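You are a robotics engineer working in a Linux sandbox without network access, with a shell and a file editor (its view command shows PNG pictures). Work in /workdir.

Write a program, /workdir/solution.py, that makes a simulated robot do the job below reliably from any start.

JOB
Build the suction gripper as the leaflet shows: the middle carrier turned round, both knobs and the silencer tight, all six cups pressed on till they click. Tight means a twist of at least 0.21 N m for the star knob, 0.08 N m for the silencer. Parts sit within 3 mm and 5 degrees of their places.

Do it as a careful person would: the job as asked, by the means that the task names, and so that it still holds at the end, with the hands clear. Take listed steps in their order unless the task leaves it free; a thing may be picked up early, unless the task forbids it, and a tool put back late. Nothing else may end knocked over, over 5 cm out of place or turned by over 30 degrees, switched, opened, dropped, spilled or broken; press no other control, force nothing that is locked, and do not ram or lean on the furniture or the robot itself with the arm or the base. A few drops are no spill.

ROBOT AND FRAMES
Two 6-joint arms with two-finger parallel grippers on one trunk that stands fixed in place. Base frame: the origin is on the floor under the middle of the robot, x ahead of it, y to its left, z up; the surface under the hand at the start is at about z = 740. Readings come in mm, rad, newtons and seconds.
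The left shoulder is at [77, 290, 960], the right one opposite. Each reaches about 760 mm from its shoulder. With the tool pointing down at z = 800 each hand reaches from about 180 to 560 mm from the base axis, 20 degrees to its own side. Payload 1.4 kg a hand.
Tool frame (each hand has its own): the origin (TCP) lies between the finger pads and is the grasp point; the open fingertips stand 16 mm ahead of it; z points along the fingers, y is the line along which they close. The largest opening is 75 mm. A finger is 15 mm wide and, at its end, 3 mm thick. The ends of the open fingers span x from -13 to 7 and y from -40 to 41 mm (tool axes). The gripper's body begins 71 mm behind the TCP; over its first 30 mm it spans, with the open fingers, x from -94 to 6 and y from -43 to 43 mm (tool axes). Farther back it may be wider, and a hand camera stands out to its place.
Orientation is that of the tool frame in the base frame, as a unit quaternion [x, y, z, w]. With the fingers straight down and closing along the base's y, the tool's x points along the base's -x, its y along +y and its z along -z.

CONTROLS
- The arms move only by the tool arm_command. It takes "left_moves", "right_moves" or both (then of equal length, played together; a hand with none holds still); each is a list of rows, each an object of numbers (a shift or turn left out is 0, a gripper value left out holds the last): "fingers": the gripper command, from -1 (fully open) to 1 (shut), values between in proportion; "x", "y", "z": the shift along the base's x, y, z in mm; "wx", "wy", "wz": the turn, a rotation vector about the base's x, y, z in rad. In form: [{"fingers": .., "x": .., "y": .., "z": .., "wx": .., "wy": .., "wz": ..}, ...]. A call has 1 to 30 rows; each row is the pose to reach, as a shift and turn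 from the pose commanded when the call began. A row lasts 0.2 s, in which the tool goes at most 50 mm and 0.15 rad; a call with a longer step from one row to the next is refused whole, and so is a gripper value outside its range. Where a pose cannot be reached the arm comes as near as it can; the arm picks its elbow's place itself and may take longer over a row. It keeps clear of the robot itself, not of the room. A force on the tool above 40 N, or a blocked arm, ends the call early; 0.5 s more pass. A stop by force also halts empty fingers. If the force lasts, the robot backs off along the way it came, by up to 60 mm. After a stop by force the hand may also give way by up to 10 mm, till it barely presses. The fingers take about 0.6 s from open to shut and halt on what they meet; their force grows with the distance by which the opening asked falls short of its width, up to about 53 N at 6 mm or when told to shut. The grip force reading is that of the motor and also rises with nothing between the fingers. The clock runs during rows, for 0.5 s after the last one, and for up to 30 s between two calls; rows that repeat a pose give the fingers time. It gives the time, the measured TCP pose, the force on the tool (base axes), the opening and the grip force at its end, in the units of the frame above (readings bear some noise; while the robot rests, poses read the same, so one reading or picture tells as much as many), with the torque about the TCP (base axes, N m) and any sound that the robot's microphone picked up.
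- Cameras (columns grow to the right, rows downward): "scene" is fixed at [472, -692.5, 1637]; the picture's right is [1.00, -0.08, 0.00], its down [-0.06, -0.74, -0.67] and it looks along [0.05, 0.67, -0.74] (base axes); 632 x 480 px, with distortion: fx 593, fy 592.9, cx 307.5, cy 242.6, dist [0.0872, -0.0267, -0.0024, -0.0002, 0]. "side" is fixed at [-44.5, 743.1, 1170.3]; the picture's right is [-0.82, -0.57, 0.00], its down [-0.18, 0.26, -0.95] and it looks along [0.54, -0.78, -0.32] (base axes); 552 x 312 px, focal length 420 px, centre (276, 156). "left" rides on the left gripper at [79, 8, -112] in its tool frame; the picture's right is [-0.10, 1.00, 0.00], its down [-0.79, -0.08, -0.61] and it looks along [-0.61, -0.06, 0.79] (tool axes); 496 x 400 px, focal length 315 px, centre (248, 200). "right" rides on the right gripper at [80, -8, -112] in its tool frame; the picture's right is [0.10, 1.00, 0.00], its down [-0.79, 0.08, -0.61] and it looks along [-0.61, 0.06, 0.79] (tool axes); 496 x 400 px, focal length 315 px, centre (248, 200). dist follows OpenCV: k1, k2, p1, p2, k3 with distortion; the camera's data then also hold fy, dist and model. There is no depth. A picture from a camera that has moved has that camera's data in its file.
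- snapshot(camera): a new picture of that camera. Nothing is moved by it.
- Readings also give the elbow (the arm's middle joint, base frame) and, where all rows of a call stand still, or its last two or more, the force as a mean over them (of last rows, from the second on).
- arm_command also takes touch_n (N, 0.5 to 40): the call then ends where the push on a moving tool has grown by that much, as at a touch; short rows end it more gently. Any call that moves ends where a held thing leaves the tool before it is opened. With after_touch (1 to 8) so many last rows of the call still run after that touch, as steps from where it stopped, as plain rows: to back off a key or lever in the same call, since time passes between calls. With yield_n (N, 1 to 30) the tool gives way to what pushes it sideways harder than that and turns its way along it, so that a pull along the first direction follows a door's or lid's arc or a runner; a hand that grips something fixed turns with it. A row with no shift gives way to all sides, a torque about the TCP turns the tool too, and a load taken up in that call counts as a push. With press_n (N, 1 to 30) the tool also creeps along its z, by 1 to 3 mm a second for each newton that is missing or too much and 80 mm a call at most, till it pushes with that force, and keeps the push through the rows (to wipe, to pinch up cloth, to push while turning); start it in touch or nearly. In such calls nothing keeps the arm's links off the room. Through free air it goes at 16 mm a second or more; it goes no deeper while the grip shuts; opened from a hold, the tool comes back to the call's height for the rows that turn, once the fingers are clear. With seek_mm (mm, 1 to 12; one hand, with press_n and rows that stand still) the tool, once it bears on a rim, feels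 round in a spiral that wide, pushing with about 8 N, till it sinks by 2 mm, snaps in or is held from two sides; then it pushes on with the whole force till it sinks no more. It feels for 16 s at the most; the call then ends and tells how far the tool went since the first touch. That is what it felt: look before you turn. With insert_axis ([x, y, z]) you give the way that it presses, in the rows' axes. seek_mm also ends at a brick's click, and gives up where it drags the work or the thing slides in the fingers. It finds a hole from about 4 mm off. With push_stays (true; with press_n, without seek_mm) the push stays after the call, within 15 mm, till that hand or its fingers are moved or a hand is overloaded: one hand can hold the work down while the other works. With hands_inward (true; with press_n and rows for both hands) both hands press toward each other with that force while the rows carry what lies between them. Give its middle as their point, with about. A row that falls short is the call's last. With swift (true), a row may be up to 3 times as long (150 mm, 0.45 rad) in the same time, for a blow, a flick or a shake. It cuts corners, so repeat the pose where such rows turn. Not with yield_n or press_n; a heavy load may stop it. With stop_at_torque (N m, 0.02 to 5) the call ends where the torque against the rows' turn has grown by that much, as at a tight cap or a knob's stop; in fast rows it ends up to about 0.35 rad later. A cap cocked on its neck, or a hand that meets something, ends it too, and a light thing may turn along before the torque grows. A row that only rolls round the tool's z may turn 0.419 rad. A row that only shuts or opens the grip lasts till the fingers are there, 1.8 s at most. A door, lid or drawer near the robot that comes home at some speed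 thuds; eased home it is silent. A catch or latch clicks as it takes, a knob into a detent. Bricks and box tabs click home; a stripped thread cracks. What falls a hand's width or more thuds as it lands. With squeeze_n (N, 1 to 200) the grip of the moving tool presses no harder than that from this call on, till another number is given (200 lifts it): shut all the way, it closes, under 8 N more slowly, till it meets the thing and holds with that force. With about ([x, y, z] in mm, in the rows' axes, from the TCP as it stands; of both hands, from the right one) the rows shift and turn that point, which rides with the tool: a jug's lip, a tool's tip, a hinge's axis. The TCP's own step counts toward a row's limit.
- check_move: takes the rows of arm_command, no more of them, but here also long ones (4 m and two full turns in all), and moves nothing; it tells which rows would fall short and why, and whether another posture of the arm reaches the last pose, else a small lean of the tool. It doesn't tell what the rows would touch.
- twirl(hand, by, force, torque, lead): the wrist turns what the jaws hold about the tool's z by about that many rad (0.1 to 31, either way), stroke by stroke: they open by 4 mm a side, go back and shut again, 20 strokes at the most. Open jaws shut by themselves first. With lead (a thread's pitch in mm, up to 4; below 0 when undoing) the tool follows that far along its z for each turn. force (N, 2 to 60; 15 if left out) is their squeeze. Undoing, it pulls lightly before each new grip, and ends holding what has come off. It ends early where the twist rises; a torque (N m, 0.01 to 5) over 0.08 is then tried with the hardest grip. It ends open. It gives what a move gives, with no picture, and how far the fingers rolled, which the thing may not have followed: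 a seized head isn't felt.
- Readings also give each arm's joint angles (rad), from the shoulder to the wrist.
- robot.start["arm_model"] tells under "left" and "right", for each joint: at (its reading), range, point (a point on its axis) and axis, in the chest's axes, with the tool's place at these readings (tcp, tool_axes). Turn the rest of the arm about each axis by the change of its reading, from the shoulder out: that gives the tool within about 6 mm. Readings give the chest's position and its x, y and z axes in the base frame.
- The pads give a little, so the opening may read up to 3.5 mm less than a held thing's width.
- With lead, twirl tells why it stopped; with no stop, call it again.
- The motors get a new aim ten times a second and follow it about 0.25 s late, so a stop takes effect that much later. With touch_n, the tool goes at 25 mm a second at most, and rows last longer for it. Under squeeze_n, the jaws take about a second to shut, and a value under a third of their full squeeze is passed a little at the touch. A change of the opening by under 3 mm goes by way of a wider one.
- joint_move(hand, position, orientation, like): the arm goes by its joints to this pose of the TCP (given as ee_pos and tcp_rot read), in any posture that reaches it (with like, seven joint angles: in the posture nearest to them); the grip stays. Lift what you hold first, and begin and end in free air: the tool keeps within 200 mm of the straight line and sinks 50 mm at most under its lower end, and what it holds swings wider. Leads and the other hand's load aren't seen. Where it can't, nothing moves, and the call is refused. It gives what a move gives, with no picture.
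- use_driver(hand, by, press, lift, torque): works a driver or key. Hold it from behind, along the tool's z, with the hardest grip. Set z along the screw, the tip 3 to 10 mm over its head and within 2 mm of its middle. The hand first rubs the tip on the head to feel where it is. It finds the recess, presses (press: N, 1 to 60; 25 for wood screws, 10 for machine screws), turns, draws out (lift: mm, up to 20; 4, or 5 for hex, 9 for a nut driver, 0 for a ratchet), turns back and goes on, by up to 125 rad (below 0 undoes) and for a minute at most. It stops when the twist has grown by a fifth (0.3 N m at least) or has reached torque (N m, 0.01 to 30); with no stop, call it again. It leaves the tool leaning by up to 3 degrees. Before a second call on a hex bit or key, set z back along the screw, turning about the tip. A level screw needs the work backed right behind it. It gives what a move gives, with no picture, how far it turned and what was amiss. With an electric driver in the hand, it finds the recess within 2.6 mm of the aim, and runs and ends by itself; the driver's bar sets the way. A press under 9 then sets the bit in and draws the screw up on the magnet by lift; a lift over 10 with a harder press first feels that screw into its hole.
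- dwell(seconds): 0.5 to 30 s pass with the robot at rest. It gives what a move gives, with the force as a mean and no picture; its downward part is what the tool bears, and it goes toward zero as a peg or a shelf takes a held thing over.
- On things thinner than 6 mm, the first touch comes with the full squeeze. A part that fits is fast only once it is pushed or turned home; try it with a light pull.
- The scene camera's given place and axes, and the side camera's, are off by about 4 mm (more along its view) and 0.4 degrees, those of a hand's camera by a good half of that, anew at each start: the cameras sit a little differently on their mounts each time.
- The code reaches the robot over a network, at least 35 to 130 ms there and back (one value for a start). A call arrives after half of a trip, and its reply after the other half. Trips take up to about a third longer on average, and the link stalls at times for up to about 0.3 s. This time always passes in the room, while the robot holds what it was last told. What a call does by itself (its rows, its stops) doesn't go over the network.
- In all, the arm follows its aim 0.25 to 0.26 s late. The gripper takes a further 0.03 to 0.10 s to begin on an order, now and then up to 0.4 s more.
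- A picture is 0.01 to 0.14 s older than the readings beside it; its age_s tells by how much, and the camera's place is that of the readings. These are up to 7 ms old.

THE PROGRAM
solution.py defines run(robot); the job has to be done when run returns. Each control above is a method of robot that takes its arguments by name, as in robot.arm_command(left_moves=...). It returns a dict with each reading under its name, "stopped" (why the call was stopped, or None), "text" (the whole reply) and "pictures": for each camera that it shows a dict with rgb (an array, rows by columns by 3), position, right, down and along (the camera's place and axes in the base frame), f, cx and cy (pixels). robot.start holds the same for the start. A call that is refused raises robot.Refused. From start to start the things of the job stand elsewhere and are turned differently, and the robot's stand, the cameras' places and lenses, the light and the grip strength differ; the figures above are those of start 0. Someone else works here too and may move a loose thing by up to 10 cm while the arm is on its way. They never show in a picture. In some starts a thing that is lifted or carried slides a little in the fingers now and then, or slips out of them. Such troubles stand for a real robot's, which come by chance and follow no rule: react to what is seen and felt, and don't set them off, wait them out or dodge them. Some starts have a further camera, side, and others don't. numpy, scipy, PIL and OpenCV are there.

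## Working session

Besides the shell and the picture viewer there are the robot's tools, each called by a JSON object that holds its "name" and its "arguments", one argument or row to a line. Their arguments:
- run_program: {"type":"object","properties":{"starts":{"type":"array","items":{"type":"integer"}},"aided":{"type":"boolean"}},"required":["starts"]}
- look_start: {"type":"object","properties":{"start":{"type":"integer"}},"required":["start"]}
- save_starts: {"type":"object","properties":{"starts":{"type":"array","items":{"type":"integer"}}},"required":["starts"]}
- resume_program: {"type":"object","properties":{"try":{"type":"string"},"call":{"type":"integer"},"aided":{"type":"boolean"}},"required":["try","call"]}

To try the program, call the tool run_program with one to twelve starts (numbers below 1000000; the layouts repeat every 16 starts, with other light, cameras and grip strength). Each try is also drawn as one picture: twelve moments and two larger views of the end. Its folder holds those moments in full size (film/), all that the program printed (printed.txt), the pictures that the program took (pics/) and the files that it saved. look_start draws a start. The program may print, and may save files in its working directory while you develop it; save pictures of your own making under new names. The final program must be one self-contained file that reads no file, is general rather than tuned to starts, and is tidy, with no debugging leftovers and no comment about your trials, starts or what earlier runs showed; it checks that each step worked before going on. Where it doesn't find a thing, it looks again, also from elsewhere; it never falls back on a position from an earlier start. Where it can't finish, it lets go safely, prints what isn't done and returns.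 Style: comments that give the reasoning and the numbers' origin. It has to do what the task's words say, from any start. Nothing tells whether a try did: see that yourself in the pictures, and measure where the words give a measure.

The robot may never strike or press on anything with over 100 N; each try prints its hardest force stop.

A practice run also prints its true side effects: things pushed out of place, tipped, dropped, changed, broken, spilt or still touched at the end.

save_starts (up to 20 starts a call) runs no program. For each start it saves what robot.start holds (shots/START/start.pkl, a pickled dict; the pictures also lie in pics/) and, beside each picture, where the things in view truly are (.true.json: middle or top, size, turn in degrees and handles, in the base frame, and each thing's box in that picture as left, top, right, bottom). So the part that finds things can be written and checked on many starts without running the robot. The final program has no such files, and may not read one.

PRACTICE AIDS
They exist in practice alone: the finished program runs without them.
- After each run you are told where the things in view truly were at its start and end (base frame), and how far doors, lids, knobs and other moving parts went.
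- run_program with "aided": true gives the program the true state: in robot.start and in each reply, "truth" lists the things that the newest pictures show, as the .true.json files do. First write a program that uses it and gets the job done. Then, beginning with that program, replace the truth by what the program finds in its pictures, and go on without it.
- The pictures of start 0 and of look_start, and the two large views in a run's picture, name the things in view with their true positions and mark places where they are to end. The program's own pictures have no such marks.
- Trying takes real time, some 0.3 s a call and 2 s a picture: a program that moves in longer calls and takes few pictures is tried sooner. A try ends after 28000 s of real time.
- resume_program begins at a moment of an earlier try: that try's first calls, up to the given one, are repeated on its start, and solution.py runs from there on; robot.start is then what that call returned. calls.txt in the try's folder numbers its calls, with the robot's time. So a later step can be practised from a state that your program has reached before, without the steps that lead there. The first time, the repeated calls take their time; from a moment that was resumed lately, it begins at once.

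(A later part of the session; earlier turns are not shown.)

```bash
cd /workdir && cat src/m2*.py src/m3*.py
```

```text
# ---------------------------------------------------------------- pictures

MAT = np.array([96., 124., 105.])       # the mat's colour where the base's plate looks plain grey


class Fit:
    """A pose found in a picture: its information matrix, and how many of the outline's points lie on edges."""

    def __init__(self, pose, information=np.zeros((6, 6)), hits=0, points=0):
        self.pose, self.information, self.hits, self.score = pose, information, hits, 0.
        self.share = hits / max(points, 1)
        self.merit = self.share * hits ** .3        # a good share counts for more the longer the outline is


class View:
    """A picture and the pose of its camera. `cover` lists (shape, pose) of what is known to block the sight."""
    PAD = 100

    def __init__(self, picture, pose=None, cover=()):
        self.rgb = picture['rgb']
        self.size = np.array(self.rgb.shape[1::-1])
        self.pose = from_axes([picture[k] for k in ('right', 'down', 'along')], picture['position']) if pose is None else pose
        self.f = np.array([picture['f'], picture.get('fy', picture['f'])])
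        self.c = np.array([picture['cx'], picture['cy']]) - .5
        self.dist = np.array(picture.get('dist', np.zeros(5)), float)
        self.cover = list(cover)
        self.smooth = cv2.GaussianBlur(self.rgb.astype(np.float32), (0, 0), .6)
        self.gx, self.gy = cv2.Scharr(self.smooth, -1, 1, 0) / 32, cv2.Scharr(self.smooth, -1, 0, 1) / 32
        self.responses, self.masks = {}, None

    def project(self, X):
        P = apply(inv(self.pose), X)
        x, y = (P[..., i] / np.maximum(P[..., 2], 5.) for i in (0, 1))
        k1, k2, p1, p2, k3 = self.dist
        r = np.minimum(x * x + y * y, 1.)
        return np.stack([x * k + 2 * p1 * x * y + p2 * (r + 2 * x * x),
                         y * k + 2 * p2 * x * y + p1 * (r + 2 * y * y)], -1) * self.f + self.c

    def on_level(self, pixel, z):
        """The point at height z that shows at this pixel."""
        K = np.array([[self.f[0], 0, self.c[0]], [0, self.f[1], self.c[1]], [0, 0, 1]])
        ray = self.pose[:3, :3] @ np.r_[cv2.undistortPoints(np.array([[pixel]], float), K, self.dist).ravel(), 1]
        return self.pose[:3, 3] + ray * (z - self.pose[2, 3]) / min(ray[2], -.01)

    def visible(self, shape, T, X, others, bare=False):
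        """Which of the shape's points X show; `bare` asks as if the picture had no rim and nothing in front."""
        W, eye = apply(T, X), self.pose[:3, 3]
        uv = self.project(W)
        ok = (((uv > 3) & (uv < self.size - 4)).all(1) & (apply(inv(self.pose), W)[:, 2] > 20)) | bare
        blockers = [] if bare else [(s, U, 1.) for s, U in self.cover] + [(s, U, .3) for s, U in others]
        for blocker, U, margin in [(shape, T, -.08)] + blockers:
            ok[ok] = ~blocker.hides(apply(inv(U), eye), apply(inv(U), W[ok]), margin)
        return ok

    def outline(self, shape, T, others, spacing=2., bare=False):
        """Visible points on the shape's rims and sharp edges, some pixels apart, and the edges' directions."""
        planes = shape.planes.reshape(-1, 4)
        front = np.r_[planes[:, :3] @ apply(inv(T), self.pose[:3, 3]) > planes[:, 3], True]
        a, b, f, g, sharp = shape.edges.T
        keep = (front[f] != front[g]) | (front[f] & (sharp > 0))
        A, B = shape.corners[a[keep]], shape.corners[b[keep]]
        length = np.minimum(norm(self.project(apply(T, A)) - self.project(apply(T, B))), 900) + 1e-9
        end = np.cumsum(length)
        along = np.arange(spacing / 2, end[-1], spacing)
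        e = np.searchsorted(end, along)
        X = B[e] + (A - B)[e] * ((end[e] - along) / length[e])[:, None]
        ok = self.visible(shape, T, X, others, bare)
        D = (A - B)[e[ok]]
        return X[ok], D / norm(D)[:, None]

    def normals(self, T, X, D):
        uv = self.project(apply(T, X))
        t = self.project(apply(T, X + .1 * D)) - uv
        return uv, np.c_[t[:, 1], -t[:, 0]] / (norm(t)[:, None] + 1e-12)

    def nearest_edges(self, uv, n, reach):
        """Along each normal: the offset and the contrast of the likeliest edge that runs the right way."""
        s = np.arange(-np.ceil(2 * reach) - 1, np.ceil(2 * reach) + 2) / 2
        line = (uv[:, None] + s[:, None] * n[:, None]).astype(np.float32)
        gx, gy = (cv2.remap(g, line, None, cv2.INTER_CUBIC) for g in (self.gx, self.gy))
        nx, ny = n[:, 0, None, None], n[:, 1, None, None]
        across, askew = norm(gx * nx + gy * ny), norm(gx * ny - gy * nx)
        before, here, after = across[:, :-2], across[:, 1:-1], across[:, 2:]
        peak = (here >= before) & (here > after) & (here > 4) & (askew[:, 1:-1] < .6 * here)    # grain stays under 4
        offset = s[1:-1] + peak * .25 * (before - after) / np.minimum(before + after - 2 * here, -1e-6)
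        score = peak * np.sqrt(here) * np.exp(-1.5 * (offset / reach) ** 2)
        best = np.arange(len(uv)), score.argmax(1)
        return offset[best], here[best] * (score[best] > 0)

    def fit(self, shape, T, information, others=(), prior=None, reaches=(5, 4, 3, 2, 1.5, 1.5)):
        """Pulls the outline onto the picture's edges by robust least squares, with a prior on the pose."""
        prior = T if prior is None else prior
        for k, reach in enumerate(reaches):
            if k % 2 == 0:
                X, D = self.outline(shape, T, others)
                if len(X) < 8:
                    return Fit(T)
            uv, n = self.normals(T, X, D)
            offset, contrast = self.nearest_edges(uv, n, reach)
            goal = uv + offset[:, None] * n
            for _ in range(4):
                W = apply(T, X)
                P = apply(inv(self.pose), W)
                miss = ((goal - self.project(W)) * n).sum(1)
                m = n * self.f / P[:, 2:]
                pull = np.c_[m, -(m * P[:, :2]).sum(1) / P[:, 2]] @ self.pose[:3, :3].T
                J = np.c_[pull, np.cross(W - T[:3, 3], pull)]
                weight = contrast / (contrast + 15) / (1 + (miss / (.3 * reach)) ** 2) / .6 ** 2
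                H = J.T @ (J * weight[:, None])
                T = nudge(T, np.linalg.solve(H + information, J.T @ (weight * miss) + information @ gap(prior, T)))
        return Fit(T, H, int(((contrast > 0) & (abs(miss) < .8)).sum()), len(X))

    def response(self, slack):
        """For eight directions, how clear an edge lies within `slack` pixels of each pixel."""
        if slack not in self.responses:
            maps = []
            for angle in np.arange(8) * np.pi / 8:
                c, s = float(np.cos(angle)), float(np.sin(angle))
                m = np.maximum(norm(self.gx * c + self.gy * s) - norm(self.gx * s - self.gy * c) - 2, 0)
                m = cv2.dilate(m / (m + 12), cv2.getStructuringElement(cv2.MORPH_ELLIPSE, (2 * slack + 1,) * 2))
                maps.append(np.pad(cv2.GaussianBlur(m, (0, 0), 1 + slack / 3), self.PAD))
            self.responses[slack] = maps
        return self.responses[slack]

    def search(self, shape, guesses, reach, information, others=(), slack=3, keep=4, prior=None):
        """Slides each guess's outline over the picture by up to `reach` mm, then fits the best few."""
        reach = int(min(self.PAD, reach * self.f[0] / norm(apply(guesses[0], shape.middle) - self.pose[:3, 3])))
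        maps, stride, span, slid = self.response(slack), 1 + (slack > 1), 2 * reach + 1, []
        for T in guesses:
            X, D = self.outline(shape, T, others, spacing=max(2., slack + 1.))
            if len(X) < 8:
                continue
            uv, n = self.normals(T, X, D)
            ways = np.round(np.arctan2(n[:, 1], n[:, 0]) * 8 / np.pi).astype(int) % 8
            total = sum(maps[way][v:v + span:stride, u:u + span:stride]
                        for (u, v), way in zip(np.round(uv).astype(int) + self.PAD - reach, ways))
            pixels = np.array(np.unravel_index(total.argmax(), total.shape))[::-1] * stride - reach
            depth = apply(inv(self.pose) @ T, X.mean(0))[2]
            slid.append((total.max() / len(X) ** .8, moved(T, self.pose[:3, :2] @ (pixels / self.f * depth)), T))
        slid.sort(key=lambda s: -s[0])
        reaches = (2 * slack + 2, slack + 3, slack + 2, 3, 2, 2, 1.5, 1.5)
        fits = [self.fit(shape, T, information, others, guess if prior is None else prior, reaches) for _, T, guess in slid[:keep]]
        return max(fits, key=lambda f: f.merit, default=Fit(guesses[0]))

    def mask(self, colour):
        """Pixels of a colour, after the mat's green has been used to take out the camera's colour cast."""
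        if self.masks is None:
            h, s, v = cv2.split(cv2.cvtColor(self.smooth, cv2.COLOR_RGB2HSV))
            green = (h > 90) & (h < 195) & (s > .15) & (v > 50)
            mat = np.median(self.smooth[green], 0) if green.mean() > .02 else MAT
            even = (self.smooth * (MAT / mat)).astype(np.float32)
            h, s, v = cv2.split(cv2.cvtColor(even, cv2.COLOR_RGB2HSV))
            greenness = np.log(even + 3) @ [-.5, 1, -.5]        # 0.21 on the mat, 0 on grey
            grey = ((greenness < .11) & (s < .3)) | (v < 55)
            self.masks = dict(
                brass=(h > 28) & (h < 70) & (s > .27) & (v > 55),
                red=((h < 12) | (h > 335)) & (s > .45) & (v > 30),
                orange=(h > 4) & (h < 28) & (s > .45) & (v > 50),
                blue=(h > 200) & (h < 240) & (s > .45) & (v > 40),
                grey=grey, pale=grey & (v > 115), dark=grey & (v < 150))
        return self.masks[colour]

    def paint(self, shape, T, others=(), quick=False):
        """How well the picture has the shape's colours where it should, from 0 to 1."""
        X, colours = (a[::3 if quick else 1] for a in shape.skin())
        ok = ~np.isin(colours, ('unseen', 'lines', 'bevel'))
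        ok[ok] = self.visible(shape, T, X[ok], others)
        u, v = np.round(self.project(apply(T, X[ok]))).astype(int).T
        agree = [self.mask(c)[v, u][colours[ok] == c] for c in set(colours[ok])]
        weights = [len(a) ** .5 for a in agree]
        return np.average([a.mean() for a in agree], weights=weights) if agree else 0.

    def blobs(self, colour, z, smallest, largest):
        """The middles (pixels) of the patches of a colour whose area in mm2, at height z, lies in the range."""
        _, _, stats, middles = cv2.connectedComponentsWithStats(self.mask(colour).astype(np.uint8))
        found = []
        for pixels, middle in zip(stats[1:, cv2.CC_STAT_AREA], middles[1:]):
            point = self.on_level(middle, z)
            if pixels > 2 and smallest < pixels * (apply(inv(self.pose), point)[2] / self.f[0]) ** 2 < largest:
                found.append(middle)
        return found


# ---------------------------------------------------------------- finding parts

class Kind:
    """What is known of a sort of part.

    marks:  (colour, point) of the patches that give it away in a picture
    period: the turn about its z after which it looks the same; 0 for a round part
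    width:  what the fingers span when they hold it
    grip:   the height at which the pads' middle belongs; the fingertips reach 8.5 mm lower
    level:  the height that it stands on
    """

    def __init__(self, name, count, shape, marks, period, width, grip, level=TABLE):
        self.name, self.count, self.shape, self.marks = name, count, shape, marks
        self.period, self.width, self.grip, self.level = period, width, grip, level
        self.round = period < np.pi


CARRIERS = Kind('cup carrier', 3, CARRIER, [('brass', (STEM, 0, 33)), ('brass', (-STEM, 0, 25))], 2 * np.pi, 22, 11.5)
BARS = Kind('clamp bar', 1, BAR, [('red', (x, 0, 8)) for x in (0, -40, 40)], np.pi, 18, 10.5)
KNOBS = Kind('star knob', 2, KNOB, [('dark', (0, 0, 15)), ('brass', (0, 0, 22))], np.pi / 3, 34, 15)
SILENCERS = Kind('silencer', 1, SILENCER, [('pale', (0, 0, 29))], 0, 22.4, 34)
LARGE_CUPS = Kind('large suction cup', 3, LARGE_CUP, [('blue', (0, 0, 16))], 0, 27, 16, TABLE + BOARD_TOP)
SMALL_CUPS = Kind('small suction cup', 3, SMALL_CUP, [('orange', (0, 0, 12))], 0, 18.6, 13, TABLE + BOARD_TOP)
KINDS = [BARS, CARRIERS, LARGE_CUPS, SMALL_CUPS, KNOBS, SILENCERS]
AREAS = dict(brass=(15, 700), red=(500, 9000), dark=(400, 3000), pale=(400, 2200), blue=(200, 1400), orange=(80, 800))


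def judged(view, shape, fit, others):
    """Gives the fit its score: edges and colours have to agree, and a fair part of the thing has to show."""
    whole = len(view.outline(shape, fit.pose, (), bare=True)[0])
    fit.score = fit.share * view.paint(shape, fit.pose, others) * min(1., fit.hits / max(.35 * whole, 30))
    return fit


def detect(view, kind, others, z_error):
    """Every part of this kind that the picture shows, the clearest first."""
    found = []
    yaws = np.arange(0, kind.period - .01, min(15 * DEG, kind.period / (4 if kind.round else 36))) if kind.period else [0]
    for colour in sorted({c for c, _ in kind.marks}):
        marks = [np.array(p, float) for c, p in kind.marks if c == colour]
        for pixel in view.blobs(colour, kind.level + marks[0][2], *AREAS[colour]):
            spots = [view.on_level(pixel, kind.level + mark[2]) for mark in marks]
            if not (250 < spots[0][0] < 800 and abs(spots[0][1]) < 520):
                continue
            guesses = [flat(*(at - rot(2, yaw) @ mark), yaw) for at, mark in zip(spots, marks) for yaw in yaws]
            paints = np.array([view.paint(kind.shape, T, quick=True) for T in guesses])
            best = [guesses[i] for i in np.argsort(-paints)[:4] if paints[i] > .3]
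            if best:
                fit = view.search(kind.shape, best, 10., trust((20, 20, z_error), (.3, .3, 20)), others, slack=1)
                found.append(judged(view, kind.shape, fit, others))
    kept = []
    for fit in sorted(found, key=lambda f: -f.score):
        if fit.score > .4 and all(norm(fit.pose[:3, 3] - other.pose[:3, 3]) > kind.width for other in kept):
            kept.append(fit)
    return kept
```

```bash
cd /workdir && cat src/m4*.py src/m5*.py
```

```text
# ---------------------------------------------------------------- arms

class Setback(Exception):
    """A step has not worked out. Whoever catches this looks again and has another go."""


class Linkage:
    """An arm's kinematics in closed form: swing, shoulder, elbow, wrist pitch, wrist tilt, roll.

    The angles count from an upright, straight arm; lengths and limits come from the robot's own model.
    """

    def __init__(self, start, side):
        model, used = start['arm_model'][side], [0, 1, 3, 4, 5, 6]      # the model's third joint is a dummy
        point = np.array(model['point'])[used] + start['chest position']
        axis = np.array(model['axis'])[used]
        tool = from_axes(model['tool_axes'], np.add(model['tcp'], start['chest position']))
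        wrist = point[4] + axis[4] * ((point[5] - point[4]) @ axis[4])
        self.foot = np.r_[point[0, :2], point[1, 2]]
        self.out = norm(point[1] - self.foot)
        self.upper, self.fore, self.drop = norm(np.diff(np.vstack([point[1:4], wrist]), axis=0))
        self.wrist = apply(inv(tool), wrist)
        self.home = self.ik(tool)
        sense = np.sign((self.jacobian(self.home)[3:].T * axis).sum(1))
        leeway = (np.array(model['range']) - np.array(model['at'])[:, None])[used]
        self.limits = np.sort(self.home[:, None] + sense[:, None] * leeway, axis=1).T

    def fk(self, q):
        pitch = np.cumsum(q[1:4])
        length = np.array([self.upper, self.fore, -self.drop])
        R = rot(2, q[0]) @ rot(1, pitch[2]) @ rot(0, q[4]) @ rot(2, q[5]) @ DOWN
        wrist = self.foot + rot(2, q[0]) @ [self.out + length @ np.sin(pitch), 0, length @ np.cos(pitch)]
        return frame(R, wrist - R @ self.wrist)

    def ik(self, T):
        """Joint angles with the elbow up; out of reach, the elbow comes out as 0."""
        x, y, z = apply(T, self.wrist) - self.foot
        swing = np.arctan2(y, x)
        R = rot(2, -swing) @ T[:3, :3] @ DOWN
        pitch, tilt, roll = np.arctan2(R[0, 2], R[2, 2]), -np.arcsin(R[1, 2]), np.arctan2(R[1, 0], R[1, 1])
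        r, h = np.hypot(x, y) - self.out + self.drop * np.sin(pitch), z + self.drop * np.cos(pitch)
        c = (r * r + h * h - self.upper ** 2 - self.fore ** 2) / (2 * self.upper * self.fore)
        elbow = np.arccos(min(max(c, -1), 1))
        shoulder = np.arctan2(r, h) - np.arctan2(self.fore * np.sin(elbow), self.upper + self.fore * np.cos(elbow))
        return np.array([swing, shoulder, elbow, pitch - shoulder - elbow, tilt, roll])

    def jacobian(self, q):
        T = self.fk(q)
        return np.array([gap(self.fk(q + d), T) for d in np.eye(6) * 1e-5]).T * 1e5


class Arm:
    """One arm with its camera. Poses are true ones, as far as the calibration knows; q is what the motors read."""
    # Measured on the robot: how far each joint trails its aim when it moves, and how hard it pulls (N mm per rad).
    FRICTION = np.array([3.5, 18, 11, 11, 8, 7]) * 1e-3
    STIFFNESS = np.array([80, 80, 80, 10, 10, 10]) * 1e3
    SLACK = np.array([.5, 1.5, .8, 1., 1.5, 3]) * 1e-3      # a joint is left alone for less: about 0.3 mm sideways

    def __init__(self, robot, side):
        self.robot, self.side, self.links = robot, side, Linkage(robot.start, side)
        self.error = np.zeros(9)        # what the six joints' readings lack, and a shift of the whole arm
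        self.sightings, self.mount = [], MOUNT[side]
        self.load = None        # the thing in the fingers
        self.gripped = self.hold = None     # its pose in the tool frame: as it was gripped, and as it was last seen
        self.parked = self.clicked = False
        self.read(robot.start)
        self.aim = self.q       # where the motors are aimed, less the sag

    def read(self, reply):
        self.reply, self.opening = reply, reply[self.side + '_gripper_width']
        R = Rotation.from_quat(reply[self.side + '_tcp_rot']).as_matrix()
        self.q = self.links.ik(frame(R, reply[self.side + '_ee_pos']))
        self.clicked |= any(sound in reply.get('text', '') for sound in ('snap', 'click'))

    def pose(self, q=None, error=None):
        error = self.error if error is None else error
        return moved(self.links.fk((self.q if q is None else q) + error[:6]), error[6:])

    def joints(self, T):
        return self.links.ik(moved(T, -self.error[6:])) - self.error[:6]

    def outward(self, point):
        """The heading from the shoulder to a point."""
        return np.arctan2(*(point - self.links.foot - self.error[6:])[1::-1])

    def strain(self, T):
        """0 for an easy pose, growing as the elbow straightens or a joint nears its stop; infinite out of reach."""
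        q = self.joints(T)
        elbow = min(q[2], q[2] + self.error[2])
        room = min((q - self.links.limits[0]).min(), (self.links.limits[1] - q).min()) - abs(self.error[5])
        if elbow < .4 or room < .04:        # a straighter arm takes seconds to come to rest
            return np.inf
        return 10 * max(0, .7 - elbow) + 10 * max(0, .2 - room)

    # -------- seeing

    def look(self):
        picture = self.robot.snapshot(camera=self.side)['pictures'][self.side]
        return View(picture, self.pose() @ self.mount, [(gripper(self.opening)[0], self.pose())])

    def find_mount(self):
        """Where the camera really sits, from the outline of the open fingers."""
        view = self.look()
        view.pose, view.cover = MOUNT[self.side], []
        fingers = Shape(wires=[(FINGER_RIM + [0, self.opening / 2, 0]) * [1, s, 1] for s in (-1, 1)])
        guesses = [frame(p=view.pose[:3, 2] * d) for d in (-5, -2.5, 0, 2.5, 5)]
        fit = view.search(fingers, guesses, 7., trust(3, .15), slack=1, prior=np.eye(4))
        note('mount', view, [(fingers, fit)], gap=gap(fit.pose, np.eye(4)))  #dev
        if fit.share > .4:
            self.mount = inv(fit.pose) @ MOUNT[self.side]

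    def learn(self, fit, true_pose):
        """Refits the arm's errors to all sightings of the base so far."""
        spread = np.linalg.inv(fit.information + trust(50, 20)) + np.linalg.inv(trust(.7, .25))     # the gears have play
        self.sightings.append((self.q, inv(self.pose()) @ fit.pose, np.linalg.cholesky(np.linalg.inv(spread)).T))
        # The joints' zeros are off by up to some degrees, but so that the hand is about right at the home pose.
        at_home = self.links.jacobian(self.links.home * [0, 1, 1, 1, 1, 1])[:3]

        def misses(error):
            seen = [weight @ gap(self.pose(q, error) @ seen, true_pose) for q, seen, weight in self.sightings]
            return np.concatenate(seen + [error[:6] / [.01, .02, .02, .07, .04, .04], (error[6:] + at_home @ error[:6]) / 12])

        for _ in range(4):
            miss = misses(self.error)
            J = np.array([misses(self.error + d) - miss for d in np.eye(9) * 1e-5]).T * 1e5
            self.error = self.error - np.linalg.lstsq(J, miss, rcond=None)[0]
        note('learn', side=self.side, error=self.error * np.r_[[1e3] * 6, 1, 1, 1], miss=(misses(self.error) ** 2).sum())  #dev

    # -------- moving

    def play(self, aims, opening=None, **options):
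        """Sends the joint aims, one row each, and more rows where a step would be too long for one."""
        rows = [self.aim]
        for aim in aims:
            step = gap(self.links.fk(aim), self.links.fk(rows[-1]))
            n = int(max(norm(step[:3]) / 45, norm(step[3:]) / .14)) + 1
            rows += list(np.linspace(rows[-1], aim, n + 1)[1:])
        self.parked = False
        for first in range(1, len(rows), 30):
            start = self.links.fk(self.aim)
            moves = [dict(zip(('x', 'y', 'z', 'wx', 'wy', 'wz'), gap(self.links.fk(q), start).tolist()))
                     for q in rows[first:first + 30]]
            if opening is not None:
                moves[0]['fingers'] = float(np.clip(1 - opening / 37.5, -1, 1))
            self.read(self.robot.arm_command(**{self.side + '_moves': moves}, **options))
            self.aim = self.q if self.reply['stopped'] else rows[first:first + 30][-1]
            note('play', side=self.side, aim=self.aim, q=self.q, quiet=True)  #dev
            if self.reply['stopped']:
                raise Setback('the %s arm was stopped: %s' % (self.side, self.reply['stopped']))

    def leading(self, path):
        """Aims for the path's joint angles, each joint aimed ahead by as much as it trails; and where they end."""
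        at, aims = self.q, []
        aim = np.clip(self.aim, at - self.FRICTION, at + self.FRICTION)
        for q in path:
            moves = abs(q - at) > self.SLACK
            aim = np.where(moves, q + self.FRICTION * np.sign(q - at), aim)
            at = np.where(moves, q, at)
            aims.append(aim)
        return aims, at

    def follow(self, path, rest=1, free=True, **options):
        """Goes through the joint angles of the path. In free air, what it ends short by mends the reckoning."""
        aims, end = self.leading(path)
        self.play(aims + aims[-1:] * (rest + 3 * (end[2] < .55)), **options)
        note('follow', side=self.side, at=end, q=self.q, free=free, n=len(path), path=np.array(path), quiet=True)  #dev
        if free:
            short = end - self.q
            self.aim = self.aim - short + np.clip(short, -.012, .012) / 2       # small misses are half chance

    def line(self, T, step, start=None):
        """Joint angles along the straight way to T, up to `step` mm apart and closer toward the ends."""
        start = self.pose() if start is None else start
        way = gap(T, start)
        return [self.joints(nudge(start, s * way)) for s in eased(max(norm(way[:3]), 300 * norm(way[3:])) / step)]

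    def go(self, T, step=10., **options):
        self.follow(self.line(T, step), **options)

    def settle(self, T, tolerance):
        """Goes to T again, twice at most, while the hand rests farther off than the tolerance."""
        for _ in range(2):
            if norm(gap(self.pose(), T)[:3]) > tolerance:
                self.go(T)

    def arc_to(self, T, point):
        """The turns of the shoulder and the three wrist joints that bring a point of the tool to its place at T."""
        J, here = self.links.jacobian(self.q + self.error[:6]), self.pose()
        J[:3] += np.cross(J[3:].T, here[:3, :3] @ point).T
        step = np.zeros(6)
        step[[1, 3, 4, 5]] = np.linalg.solve(J[np.ix_([0, 1, 2, 5], [1, 3, 4, 5])],
                                             np.r_[apply(T, point) - apply(here, point), gap(T, here)[5]])
        return step

    def trim(self, T, point, roll):
        """Lines the tool up so that the shoulder alone will take it to T.

        With all joints at work the hand lands 1 to 2 mm off, since they jerk each other out of their friction.
        The light wrist joints alone place it to about 0.4 mm.
        """
        way = np.zeros(6)
        for _ in range(8):
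            step = self.arc_to(T, point)
            note('trim', step=step * 1e3, lag=(self.aim - self.q) * 1e3, quiet=True)  #dev
            moves = abs(step) > [1, 1, 1, .0018, .0022, .005 if roll else 1]
            if not moves.any():
                break
            again = self.aim + step + .1 * self.FRICTION * way
            afresh = self.q + step + .7 * self.FRICTION * np.sign(step)
            aim = np.where(moves, np.where(np.sign(step) == way, again, afresh), self.aim)
            way = np.where(moves, np.sign(step), way)
            self.play([(self.aim + aim) / 2, aim])

    def dip(self, T, point, beyond):
        """Lowers the tool by the shoulder alone to T and so many mm beyond."""
        lever = norm(self.pose()[:2, 3] - self.links.foot[:2])
        turn = self.arc_to(T, point)[1] + beyond / lever
        still = self.q + np.clip(self.aim - self.q, -self.FRICTION / 3, self.FRICTION / 3)      # or they would be jerked along
        aims = [np.r_[still[0], self.q[1] + self.FRICTION[1] + s * turn, still[2:]] for s in eased(turn * lever / 2.5)]
        self.play([np.r_[still[0], self.aim[1], still[2:]]] + aims + aims[-1:])

    def giving(self, q, point):
        """How far each joint gives way per newton with which a point of the tool bears down."""
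        J = self.links.jacobian(q + self.error[:6])
        return -(J[2] + np.cross(J[3:].T, self.pose(q)[:3, :3] @ point)[:, 2]) / self.STIFFNESS

    def bear(self, T, point, force):
        """Bears straight down toward T. A plain aim below T would bend the soft wrist and push sideways too."""
        q = self.joints(T)
        give = force * self.giving(q, point)
        aim = q + give + self.FRICTION * np.clip((q + give - self.q) / self.FRICTION, -1, 1)
        rows = 4 + int(norm(gap(self.links.fk(aim), self.links.fk(self.aim))[:3]) / 6)
        self.play(list(np.linspace(self.aim, aim, rows + 1)[1:]) + [aim])

    def relax(self):
        """Takes all pressure off the hand."""
        self.play([(self.aim + self.q) / 2, self.q])

    def open(self, opening):
        self.play([self.aim], opening)

    def grip(self, kind, force=200):
        """Shuts the fingers; 200 N means as hard as they can. The pads give, so the reading falls short of the width."""
        self.play([self.aim], 0, squeeze_n=force)
        note('grip', width=self.opening, force=self.reply[self.side + '_finger_force'], quiet=force < 200)  #dev
        if not self.holds(kind):
            raise Setback('the fingers have missed the %s' % kind.name)

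    def holds(self, kind):
        return kind.width - 7 < self.opening < kind.width + 3


def eased(steps):
    """Shares of a way, from just after 0 to 1, that start and end at half the mean speed."""
    s = np.linspace(0, 1, int(1.3 * steps) + 2)[1:]
    return .5 * s + .25 * (1 - np.cos(np.pi * s))


# ---------------------------------------------------------------- the bench, and ways to take a thing from it

PADS = np.array([0, 0, 8.])     # the middle of the finger pads in the tool frame
HOVER = 70.                     # how far back from a grasp the hand first stops to look


def backed(T, distance):
    return moved(T, -distance * T[:3, 2])


class Thing:
    def __init__(self, kind, pose):
        self.kind, self.shape, self.pose = kind, kind.shape, pose
        self.state = 'loose'    # or 'held', 'mounted', or 'joined' once it counts as a piece of the base's shape


class Grasp:
    """The tool's pose in a part's frame: while the fingers close, and once the part has settled against the pads."""

    def __init__(self, kind, heading, lean, side=0., along=0.):
        self.heading, self.lean, self.along, self.plain = heading, lean, along, side == 0 and along == 0
        # Only a bar that is held 25 mm short of its middle shows its near hole to the camera.
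        point = rot(2, heading) @ [along - 25 * (kind is BARS), 0, kind.grip]
        self.closing, self.holding = (frame(R, point - R @ PADS) for R in (hand(heading, lean, side), hand(heading, lean)))
        # A lean near 20 degrees sets the wedge-shaped fingers upright and keeps the camera high.
        self.cost = ((lean / DEG - 20) / 20) ** 2 + (side / DEG / 7) ** 2 + abs(along) / 8


def grasps(kind):
    headings = np.arange(0, 360, 20 if kind.round else 180) * DEG
    leans = np.arange(-20, 50, 5) * DEG
    sides = np.array([0, -10, 10] if kind.round else [0, -7, 7, -14, 14, -21, 21, -28, 28]) * DEG
    alongs = {BARS: [0, -20, 25, -45, 50, 75, 95], CARRIERS: [0, -12, 12]}.get(kind, [0])
    return sorted((Grasp(kind, *way) for way in itertools.product(headings, leans, sides, alongs)), key=lambda g: g.cost)


class Bench:
    """What stands where, and how much room that leaves the hand."""

    def __init__(self):
        self.base, self.assembly, self.things = None, BASE, []

    def loose(self, kind=None):
        return [t for t in self.things if t.state == 'loose' and kind in (None, t.kind)]

    def join(self, slot):
        self.assembly, slot.thing.state = joined((self.assembly, np.eye(4)), (slot.kind.shape, slot.pose)), 'joined'

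    def solids(self, but=None, states=('loose', 'mounted')):
        return [(self.assembly, self.base)] + [(t.shape, t.pose) for t in self.things if t.state in states and t is not but]

    def points(self, but=None):
        solids = self.solids(but) + [(BOARD_PIECE, t.pose) for t in self.loose() if t.pose[2, 3] > TABLE + 6]
        return np.vstack([apply(T, shape.skin()[0]) for shape, T in solids])

    @staticmethod
    def room(T, opening, points, most, load=None, hold=None):
        """The least distance, up to `most`, from the hand and its load to the points and, fingers apart, the mat."""
        hull = gripper(opening)[1]
        most = min(most, apply(T, hull.corners[hull.corners[:, 2] < -20])[:, 2].min() - TABLE)
        near = apply(inv(T), points)
        most = hull.distance(near, most)
        return load.shape.distance(apply(inv(hold), near), most) if load else most

    def crowding(self, T, kind, points, upright=False):
        """The cost of a grasp pose's nearness to other things, on the way in too; infinite under 2 mm."""
        way_in = [moved(T, UP * d) if upright else backed(T, d) for d in (0, 15, 35, HOVER)]
        room = 12.
        for U in way_in:
            room = self.room(U, kind.width + 14, points, room)
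            if room < 2:
                return np.inf
        return (12 - room) ** 2 / 12

    def way(self, arm, T):
        """Joint angles that take the arm to T: up, over and down, no higher than is needed for 20 mm of room."""
        points, here = self.points(), arm.pose()
        for level in (0, 860, 890, 920, 950, 980):
            rise, fall = (self.raised(arm, U, level) for U in (here, T))
            a, b = arm.joints(rise), arm.joints(fall)
            over = [a + s * (b - a) for s in eased(max(abs(b - a) / [.08, .08, .1, .13, .13, .14]))]
            poses = [arm.pose(q) for q in np.linspace(a, b, 3 * len(over))]
            low = min(U[2, 3] for U in poses) < TABLE + 60
            if not low and all(self.room(U, arm.opening, points, 20, arm.load, arm.hold) >= 20 for U in poses):
                break
        return ((arm.line(rise, 30) if rise is not here else []) + over
                + (arm.line(T, 25, fall) if fall is not T else []))

    @staticmethod
    def raised(arm, T, level):
        """T lifted to the level, and drawn in toward the shoulder as far as the arm's reach demands."""
        if level < T[2, 3] + 5:
            return T
        inward = -rot(2, arm.outward(T[:3, 3]))[:, 0]
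        lifted = (moved(T, UP * (level - T[2, 3]) + inward * d) for d in range(0, 200, 10))
        return next((U for U in lifted if arm.strain(U) < np.inf), T)
```

```bash
cd /workdir && cat src/m6*.py src/m7*.py
```

```text
# ---------------------------------------------------------------- places in the assembly, and plans to fill them

class Slot:
    """A part's place in the base's frame.

    rise:   how far above it the part first meets its pin, stud or stem
    thread: how far above it the part comes to rest before it is turned
    twist:  what counts as tight, in N m
    """

    def __init__(self, name, kind, pose, rise, thread=0., twist=0.):
        self.name, self.kind, self.pose, self.rise, self.thread, self.twist = name, kind, pose, rise, thread, twist
        self.thing = None


def leaflet_slots():
    """The leaflet's steps in their order. The tall stems point to the ejector, but for the middle carrier's."""
    rows = [('right', -SLOT, 1), ('middle', 0, -1), ('left', SLOT, 1)]
    on_bar = CARRIER_TOP + BAR_TOP
    return (
        [Slot(name + ' carrier', CARRIERS, flat(0, y, 0, 0 if way > 0 else np.pi), PIN_TOP) for name, y, way in rows]
        + [Slot('clamp bar', BARS, flat(0, 0, CARRIER_TOP, np.pi / 2), STUD_TOP - CARRIER_TOP)]
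        + [Slot(name + ' knob', KNOBS, flat(0, y, on_bar), STUD_TOP - on_bar, 7.2, .21)
           for name, y in (('right', -STUD), ('left', STUD))]
        + [Slot('silencer', SILENCERS, flat(NIPPLE, 0, 0), NIPPLE_TOP, 3.8, .08)]
        + [Slot(name + ' large cup', LARGE_CUPS, flat(-way * STEM, y, 26), 7.) for name, y, way in rows[::-1]]
        + [Slot(name + ' small cup', SMALL_CUPS, flat(way * STEM, y, 44), 7.) for name, y, way in rows[::-1]])


def turned(T, point, angle):
    """T turned about the vertical through the point."""
    return flat(*point, angle) @ moved(T, -point)


def heading_of(T):
    return np.arctan2(-T[0, 1], T[1, 1])


def cheapest(offers, surcharge):
    """The best (cost, choice) of the offers. The surcharge is slow to work out, so it is asked only while it can matter."""
    best = np.inf, None
    for cost, choice in sorted(offers, key=lambda offer: offer[0]):
        if cost >= best[0]:
            break
        cost += surcharge(*choice)
        if cost < best[0]:
            best = cost, choice
    return best


class Planner:
    """Chooses arm, grasp and, where no one grasp serves both ends, a free spot on the mat to change the grip."""
    DETOUR = 6.     # what putting a thing down and taking it again counts, in the units of the grasps' costs

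    def __init__(self, bench, arms):
        self.bench, self.arms, self.grasps = bench, arms, {kind: grasps(kind) for kind in KINDS}

    @staticmethod
    def reaching(arm, T):
        """The cost of taking or leaving a part with the tool at T, as far as the arm's reach goes."""
        cost = arm.strain(T)
        return cost if cost == np.inf else cost + (arm.strain(backed(T, HOVER)) + arm.strain(moved(T, UP * 25))) / 2

    def sweep(self, arm, T, axis, kind, points):
        """How far the hand can turn about a screw's axis from T, clockwise (below 0) and back."""
        ends = []
        for step in (-5 * DEG, 5 * DEG):
            angle = 0.
            while abs(angle) < 89 * DEG:
                U = turned(T, axis, angle + step)
                if arm.strain(U) > 2 or self.bench.room(U, kind.width + 14, points, 6) < 6:
                    break
                angle += step
            ends.append(angle)
        return ends

    def ending(self, arm, slot, hold, points):
        """The cost of fitting a part that is held so, and the part's best pose in the base's frame."""
        base, kind = self.bench.base, slot.kind
        axis = apply(base, slot.pose[:3, 3])
        if kind is BARS and (inv(hold) @ np.r_[PADS, 1])[0] * np.cos(heading_of(inv(hold))) > -12:
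            return np.inf, None     # neither hole would show
        points = points[points[:, 2] > axis[2] + 1.5]       # the fingers stay above what the part sits on
        if kind.round:
            straight = arm.outward(axis) - heading_of(base @ slot.pose @ inv(hold))
            turns = [(straight + a * DEG, abs(a) / 20) for a in (0, -20, 20, -40, 40)]
        else:
            turns = [(a, 0) for a in np.arange(0, 6, kind.period)]
        offers = []
        for turn, cost in turns:
            goal = slot.pose @ flat(0, 0, 0, turn)
            T = base @ goal @ inv(hold)
            offers.append((cost + arm.strain(T) + arm.strain(moved(T, UP * (slot.rise + 12))), (goal, T)))
        cost, choice = cheapest(offers, lambda goal, T: self.bench.crowding(T, kind, points, upright=True))
        if choice and slot.twist:
            first_turn = -self.sweep(arm, choice[1], axis, kind, points)[0]
            cost += max(0, 30 - first_turn / DEG) / 8
        return cost, choice and choice[0]

    def screwing(self, slot):
        """(arm, grasp, least heading, greatest heading) for the longest strokes on a part that is on its thread."""
        kind, axis = slot.kind, slot.thing.pose[:3, 3]
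        points = self.bench.points(slot.thing)
        points = points[points[:, 2] > axis[2] - slot.thread + 1.5]
        offers = []
        for arm, lean in itertools.product(self.arms, range(10, 50, 5)):
            grasp, outward = Grasp(kind, 0, lean * DEG), arm.outward(axis)
            T = flat(*apply(self.bench.base, slot.pose[:3, 3]), outward) @ grasp.holding
            if self.reaching(arm, T) + self.bench.crowding(T, kind, points) < np.inf:
                lo, hi = self.sweep(arm, T, axis, kind, points)
                stroke = (hi - lo + .01) // kind.period * kind.period if kind.period else hi - lo
                if stroke > 15 * DEG:
                    offers.append((20 / stroke + grasp.cost, (arm, grasp, outward + lo, outward + hi)))
        if not offers:
            raise Setback('neither hand can turn the %s' % slot.name)
        return min(offers, key=lambda offer: offer[0])[1]

    def plan(self, slot, things):
        """(arm, thing, grasp, spot) or None. A spot is where the thing has to be put down first."""
        kind, endings = slot.kind, {}
        points = {thing: self.bench.points(thing) for thing in things + [None]}

        def ending(arm, grasp):
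            key = (arm, grasp.lean) if kind.round else (arm, grasp.lean, grasp.heading, grasp.along)
            if key not in endings:
                endings[key] = self.ending(arm, slot, inv(grasp.holding), points[None])[0]
            return endings[key]

        def crowding(arm, thing, grasp):
            return self.bench.crowding(thing.pose @ grasp.closing, kind, points[thing])

        offers = [(grasp.cost + self.reaching(arm, thing.pose @ grasp.closing), (arm, thing, grasp))
                  for arm, thing, grasp in itertools.product(self.arms, things, self.grasps[kind])]
        offers = [offer for offer in offers if offer[0] < np.inf]
        direct = cheapest([(cost + ending(way[0], way[2]), way) for cost, way in offers], crowding)
        takings = [cheapest([offer for offer in offers if offer[1][0] is arm], crowding) for arm in self.arms]
        finals = sorted(((g.cost + ending(arm, g), (arm, g)) for g in self.grasps[kind] for arm in self.arms
                         if g.plain and not (kind.round and g.heading)), key=lambda offer: offer[0])[:6]
        note('plan', direct=direct[0], take=[t[0] for t in takings], final=finals[0][0])  #dev
        relay = None
        if direct[0] > min(cost for cost, _ in takings) + finals[0][0] + self.DETOUR:
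            relay = self.relay(kind, [taking for taking in takings if taking[1]], finals, points)
        return relay or (direct[1] and direct[1] + (None,))

    def relay(self, kind, takings, finals, points):
        """The first leg of the cheapest way over a free spot, from which a final grasp can take the thing."""
        def lying(arm, grasp, x, y, yaw):
            return flat(x, y, TABLE, arm.outward(np.array([x, y, 0])) - grasp.heading if kind.round else yaw)

        def crowding(arm, thing, grasp, spot, retake):
            return (20 * (30 - kind.shape.distance(apply(inv(spot), points[thing]), 30))
                    + sum(self.bench.crowding(T, kind, points[thing]) for T in (spot @ grasp.holding, retake)))

        offers = []
        yaws = [0] if kind.round else np.arange(0, kind.period - .01, 15 * DEG)
        for x, y, yaw in itertools.product(range(330, 500, 40), range(-360, 401, 40), yaws):
            for cost, (arm, thing, grasp) in takings:
                spot = lying(arm, grasp, x, y, yaw)
                cost += self.reaching(arm, spot @ grasp.holding) + norm(thing.pose[:2, 3] - (x, y)) / 200
                for more, (other, final) in finals if cost < np.inf else ():
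                    for turn in (0, np.pi) if kind is BARS else (0,):
                        retake = lying(other, final, x, y, yaw + turn) @ final.holding
                        offers.append((cost + more + self.reaching(other, retake), (arm, thing, grasp, spot, retake)))
        choice = cheapest(offers, crowding)[1]
        return choice and choice[:4]


# ---------------------------------------------------------------- the job

class Job:
    def __init__(self, robot):
        self.robot, self.bench, self.slots = robot, Bench(), leaflet_slots()
        self.arms = [Arm(robot, side) for side in ('left', 'right')]
        self.planner = Planner(self.bench, self.arms)

    # -------- getting about

    def park(self, arm):
        """Takes the arm to its own side, clear of the other arm's work and of the scene camera's view."""
        if not arm.parked:
            T = flat(250, 450 if arm.side == 'left' else -450, 980) @ frame(DOWN)
            if self.bench.base is not None:
                arm.follow(self.bench.way(arm, T))
            else:
                arm.read(self.robot.joint_move(hand=arm.side, position=T[:3, 3].tolist(), orientation=[0, 1, 0, 0]))
                arm.aim = arm.links.ik(T)
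                note('synced', lag=(arm.aim - arm.q) * 1e3)  #dev
            arm.parked = True

    def travel(self, arm, T, opening=None):
        for other in self.arms:
            if other is not arm:
                self.park(other)
        arm.follow(self.bench.way(arm, T), rest=2, opening=opening)

    # -------- seeing

    def scene(self):
        for arm in self.arms:
            self.park(arm)
        return View(self.robot.snapshot(camera='scene')['pictures']['scene'])

    def find_base(self):
        """The base is bolted on within both arms' reach, about square to the robot; all else is measured from it."""
        view = self.scene()
        guesses = [flat(500, 0, PLATE, yaw * DEG) for yaw in range(-12, 13, 4)]
        fit = view.search(BASE, guesses, 130., trust((80, 80, .01), (.01, .01, 10)))
        note('base', view, [(BASE, fit)])  #dev
        if fit.share < .45:
            raise Setback('the base was not found')
        self.bench.base = fit.pose
        return view

    def calibrate(self, arm):
        """Looks at the base from several postures, the first from high up, as the readings may be 30 mm off."""
        arm.find_mount()
        middle = self.bench.base[:3, 3]
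        for k, (back, lean, roll, distance) in enumerate([(30, 25, 0, 140), (0, 30, 70, 110), (0, 30, -70, 110),
                                                          (0, 45, 0, 110), (110, 0, 0, 120)]):
            heading = arm.outward(middle)
            T = frame(hand(heading, lean * DEG) @ rot(2, roll * DEG), middle - back * rot(2, heading)[:, 0])
            self.travel(arm, backed(T, distance))
            view, first = arm.look(), not arm.sightings
            guesses = [nudge(self.bench.base, np.r_[0, 0, dz, 0, 0, a * DEG])
                       for dz in ((-20, 0, 20) if first else (0,)) for a in ((-4, 0, 4) if k < 3 else (0,))]
            fit = view.search(BASE, guesses, 70. if first else 25., trust(20, 4), slack=5 if first else 3, prior=self.bench.base)
            note('calibrate', view, [(BASE, fit)], gap=gap(fit.pose, self.bench.base))  #dev
            if fit.share > .5:
                arm.learn(fit, self.bench.base)
        if len(arm.sightings) < 3:
            raise Setback('the %s camera does not make out the base' % arm.side)

    def survey(self, view, z_error):
        """Notes where the picture shows loose parts. A part in a new place stands in for one that it does not show."""
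        for kind in KINDS:
            mine = [t for t in self.bench.things if t.kind is kind]
            unseen = [t for t in mine if t.state == 'loose']
            others = [(self.bench.assembly, self.bench.base)]
            fits, strangers = detect(view, kind, others, z_error), []
            note('survey ' + kind.name, view, [(kind.shape, f) for f in fits])  #dev
            for fit in fits:
                same = [t for t in unseen if norm(t.pose[:3, 3] - fit.pose[:3, 3]) < 15]
                if same:
                    same[0].pose = fit.pose
                    unseen.remove(same[0])
                else:
                    strangers.append(fit)
            for fit in strangers:
                if len(mine) < kind.count:
                    mine.append(Thing(kind, fit.pose))
                    self.bench.things.append(mine[-1])
                elif unseen:
                    thing = min(unseen, key=lambda t: norm(t.pose[:3, 3] - fit.pose[:3, 3]))
                    thing.pose = fit.pose
                    unseen.remove(thing)

    def complete(self, kind):
        return sum(t.kind is kind for t in self.bench.things) == kind.count

    def search_bench(self):
        """The scene camera first; the hand cameras look behind the base if that leaves something unseen."""
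        self.survey(self.scene(), .01)
        for arm, (x, y) in itertools.product(self.arms, [(440, 190), (540, 190), (440, 330)]):
            kinds = KINDS[:2] if arm.side == 'left' else KINDS[2:]
            if not all(self.complete(kind) for kind in kinds):
                at = np.array([x, y if arm.side == 'left' else -y, TABLE])
                self.travel(arm, backed(frame(hand(arm.outward(at), 15 * DEG), at), 190), 75)
                self.survey(arm.look(), 1.5)

    def sight(self, arm, thing):
        """Looks at a loose thing from close by and mends its pose."""
        view, others = arm.look(), self.bench.solids(thing)
        turns = [0] if not thing.kind.period else [-20, 0, 20] if thing.kind.round else [-8, -4, 0, 4, 8]
        guesses = [thing.pose @ flat(0, 0, 0, a * DEG) for a in turns]
        fit = view.search(thing.shape, guesses, 12., trust((8, 8, 1.5), (.4, .4, 15)), others, slack=2)
        judged(view, thing.shape, fit, others)
        note('sight', view, [(thing.shape, fit)], gap=gap(fit.pose, thing.pose))  #dev
        if fit.score < .3:
            raise Setback('the %s is not where it was' % thing.kind.name)
        thing.pose = fit.pose

    def in_hand(self, arm, view):
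        """Mends the pose of the load in the fingers. It can only have slid along the pads and turned between them."""
        kind, tool = arm.load.kind, arm.pose()
        T = tool @ arm.hold
        across = tool[:3, 1]
        axes = np.c_[np.cross(across, T[:3, 2]), across, T[:3, 2]]
        pads = frame(tool[:3, :3], apply(tool, PADS))
        spins = [-20, 0, 20] if kind is KNOBS else [0]
        guesses = [pads @ frame(rot(1, a * DEG)) @ inv(pads) @ T @ flat(0, 0, 0, b * DEG) for a in (0, -5, 5) for b in spins]
        fit = view.search(kind.shape, guesses, 6., trust((3, .4, 3), (1.5, 2, 20 if kind is KNOBS else 1), axes), slack=1, prior=T)
        judged(view, kind.shape, fit, ())
        note('in hand', view, [(kind.shape, fit)], gap=gap(inv(tool) @ fit.pose, arm.hold))  #dev
        if fit.score < .25:
            raise Setback('the %s is not seen in the fingers' % kind.name)
        arm.hold = inv(tool) @ fit.pose

    def sight_base(self, arm, view):
        """The base's pose as this arm sees it now: what the calibration leaves over is in it."""
        others = [(arm.load.shape, arm.pose() @ arm.hold)] if arm.load else []
        fit = view.search(self.bench.assembly, [self.bench.base], 6., trust(3, .5), others, slack=1)
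        note('base', view, [(self.bench.assembly, fit)], gap=gap(fit.pose, self.bench.base))  #dev
        if fit.share < .35:
            raise Setback('the base is not seen well')
        return fit.pose

    # -------- taking and leaving

    def pick(self, arm, thing, grasp):
        kind = thing.kind
        T = thing.pose @ grasp.closing
        self.travel(arm, backed(T, HOVER), kind.width + 14)
        for distance in (22, 0):
            before = thing.pose
            self.sight(arm, thing)
            T = moved(T, thing.pose[:3, 3] - before[:3, 3]) if kind.round else thing.pose @ grasp.closing
            if arm.strain(T) == np.inf or self.bench.crowding(T, kind, self.bench.points(thing)) == np.inf:
                raise Setback('the %s needs another grasp' % kind.name)
            arm.go(backed(T, distance))
        settled = T @ inv(grasp.closing) @ grasp.holding
        hold = inv(moved(settled, arm.pose()[:3, 3] - T[:3, 3])) @ thing.pose
        hold[1, 3] = 0
        arm.fingers(0)
        note('grip', width=arm.opening, force=arm.reply[arm.side + '_finger_force'], miss=gap(arm.pose(), T))  #dev
        if not kind.width - 7 < arm.opening < kind.width + 3:
            raise Setback('the fingers have missed the %s' % kind.name)
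        arm.load, arm.hold, thing.state = thing, hold, 'held'
        arm.go(moved(arm.pose(), UP * 25), step=6.)
        self.in_hand(arm, arm.look())

    def release(self, arm, state):
        """Opens the fingers and draws them up and off the load."""
        thing = arm.load
        arm.follow([arm.q], rest=0, free=False)     # takes the pressure off, so the hand does not dip as it opens
        thing.pose, thing.state, arm.load = arm.pose() @ arm.hold, state, None
        arm.fingers(thing.kind.width + 14)
        arm.go(backed(arm.pose(), 45), step=8.)

    def put_down(self, arm, spot):
        def tool():
            return (flat(*spot[:3, 3], arm.outward(spot[:3, 3]) - heading_of(inv(arm.hold))) if arm.load.kind.round else spot) @ inv(arm.hold)

        self.travel(arm, moved(tool(), UP * 25))
        self.in_hand(arm, arm.look())
        arm.go(moved(tool(), -UP * 4), step=5., free=False)
        thing = arm.load
        note('down', miss=gap(arm.pose(), tool()))  #dev
        self.release(arm, 'loose')
        thing.pose = flat(*thing.pose[:2, 3], TABLE, yaw_of(thing.pose))

    def fetch(self, slot):
        """Gets a part for the slot into a hand that can fit it."""
        for _ in range(4):
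            plan = self.planner.plan(slot, self.bench.loose(slot.kind))
            if not plan:
                raise Setback('no %s is within reach' % slot.kind.name)
            arm, thing, grasp, spot = plan
            note('plan', side=arm.side, at=thing.pose[:2, 3], lean=grasp.lean / DEG, tilt=np.arcsin(grasp.closing[2, 1]) / DEG, spot=spot is not None and spot[:2, 3])  #dev
            self.pick(arm, thing, grasp)
            if spot is None:
                return arm
            self.put_down(arm, spot)
        raise Setback('the %s cannot be brought into a good grip' % slot.kind.name)

    # -------- fitting

    def line_up(self, arm, goal):
        """Looks at load and base together; gives the tool pose at which the load would sit at the goal."""
        view = arm.look()
        self.in_hand(arm, view)
        seat = self.sight_base(arm, view) @ goal
        if arm.load.kind.round:
            seat = seat @ flat(0, 0, 0, yaw_of(inv(seat) @ arm.pose() @ arm.hold))
        note('off', off=gap(arm.pose() @ arm.hold, seat))  #dev
        return seat @ inv(arm.hold)

    def set_on(self, arm, slot):
        cost, goal = self.planner.ending(arm, slot, arm.hold, self.bench.points())
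        if cost == np.inf:
            raise Setback('the %s is held badly' % slot.kind.name)
        self.travel(arm, moved(self.bench.base @ goal @ inv(arm.hold), UP * (slot.rise + 22)))
        checkpoint(self, 'above ' + slot.name)  #dev
        T = self.line_up(arm, goal)
        for _ in range(8):
            q = arm.joints(moved(T, UP * slot.rise))
            arm.go(arm.pose(q - [0, .012, 0, 0, 0, 0]), step=4.)
            T = self.line_up(arm, goal)
            touching, tip = moved(T, UP * slot.rise), arm.hold[:3, 3]
            arm.trim(touching, tip, not slot.kind.round)
            note('aimed', step=arm.arc_to(touching, tip) * 1e3)  #dev
            depth = arm.dip(touching, tip, 8.)
            note('dipped', depth=depth, miss=gap(arm.pose() @ arm.hold, touching @ arm.hold), force=arm.reply.get(arm.side + '_mean force'))  #dev
            if slot.kind.round:
                self.line_up(arm, goal)
                return T
            if depth > 3:
                arm.go(moved(T, -UP * 7), step=3., free=False, rest=2)
                note('lowered', miss=gap(arm.pose(), T), force=arm.reply.get(arm.side + '_mean force'))  #dev
                T = self.line_up(arm, goal)
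                if gap(arm.pose(), T)[2] < 2:
                    return T
            arm.go(moved(T, UP * (slot.rise + 12)), step=5.)
        raise Setback('the %s does not go on' % slot.name)

    def mount(self, slot):
        arm = self.fetch(slot)
        self.set_on(arm, slot)
        slot.thing = arm.load
        self.release(arm, 'mounted')
        self.bench.add(slot)

    def prepare(self):
        view = self.find_base()
        self.survey(view, .01)
        for arm in self.arms[::-1]:
            self.calibrate(arm)
        if not all(self.complete(kind) for kind in KINDS):
            self.search_bench()
```

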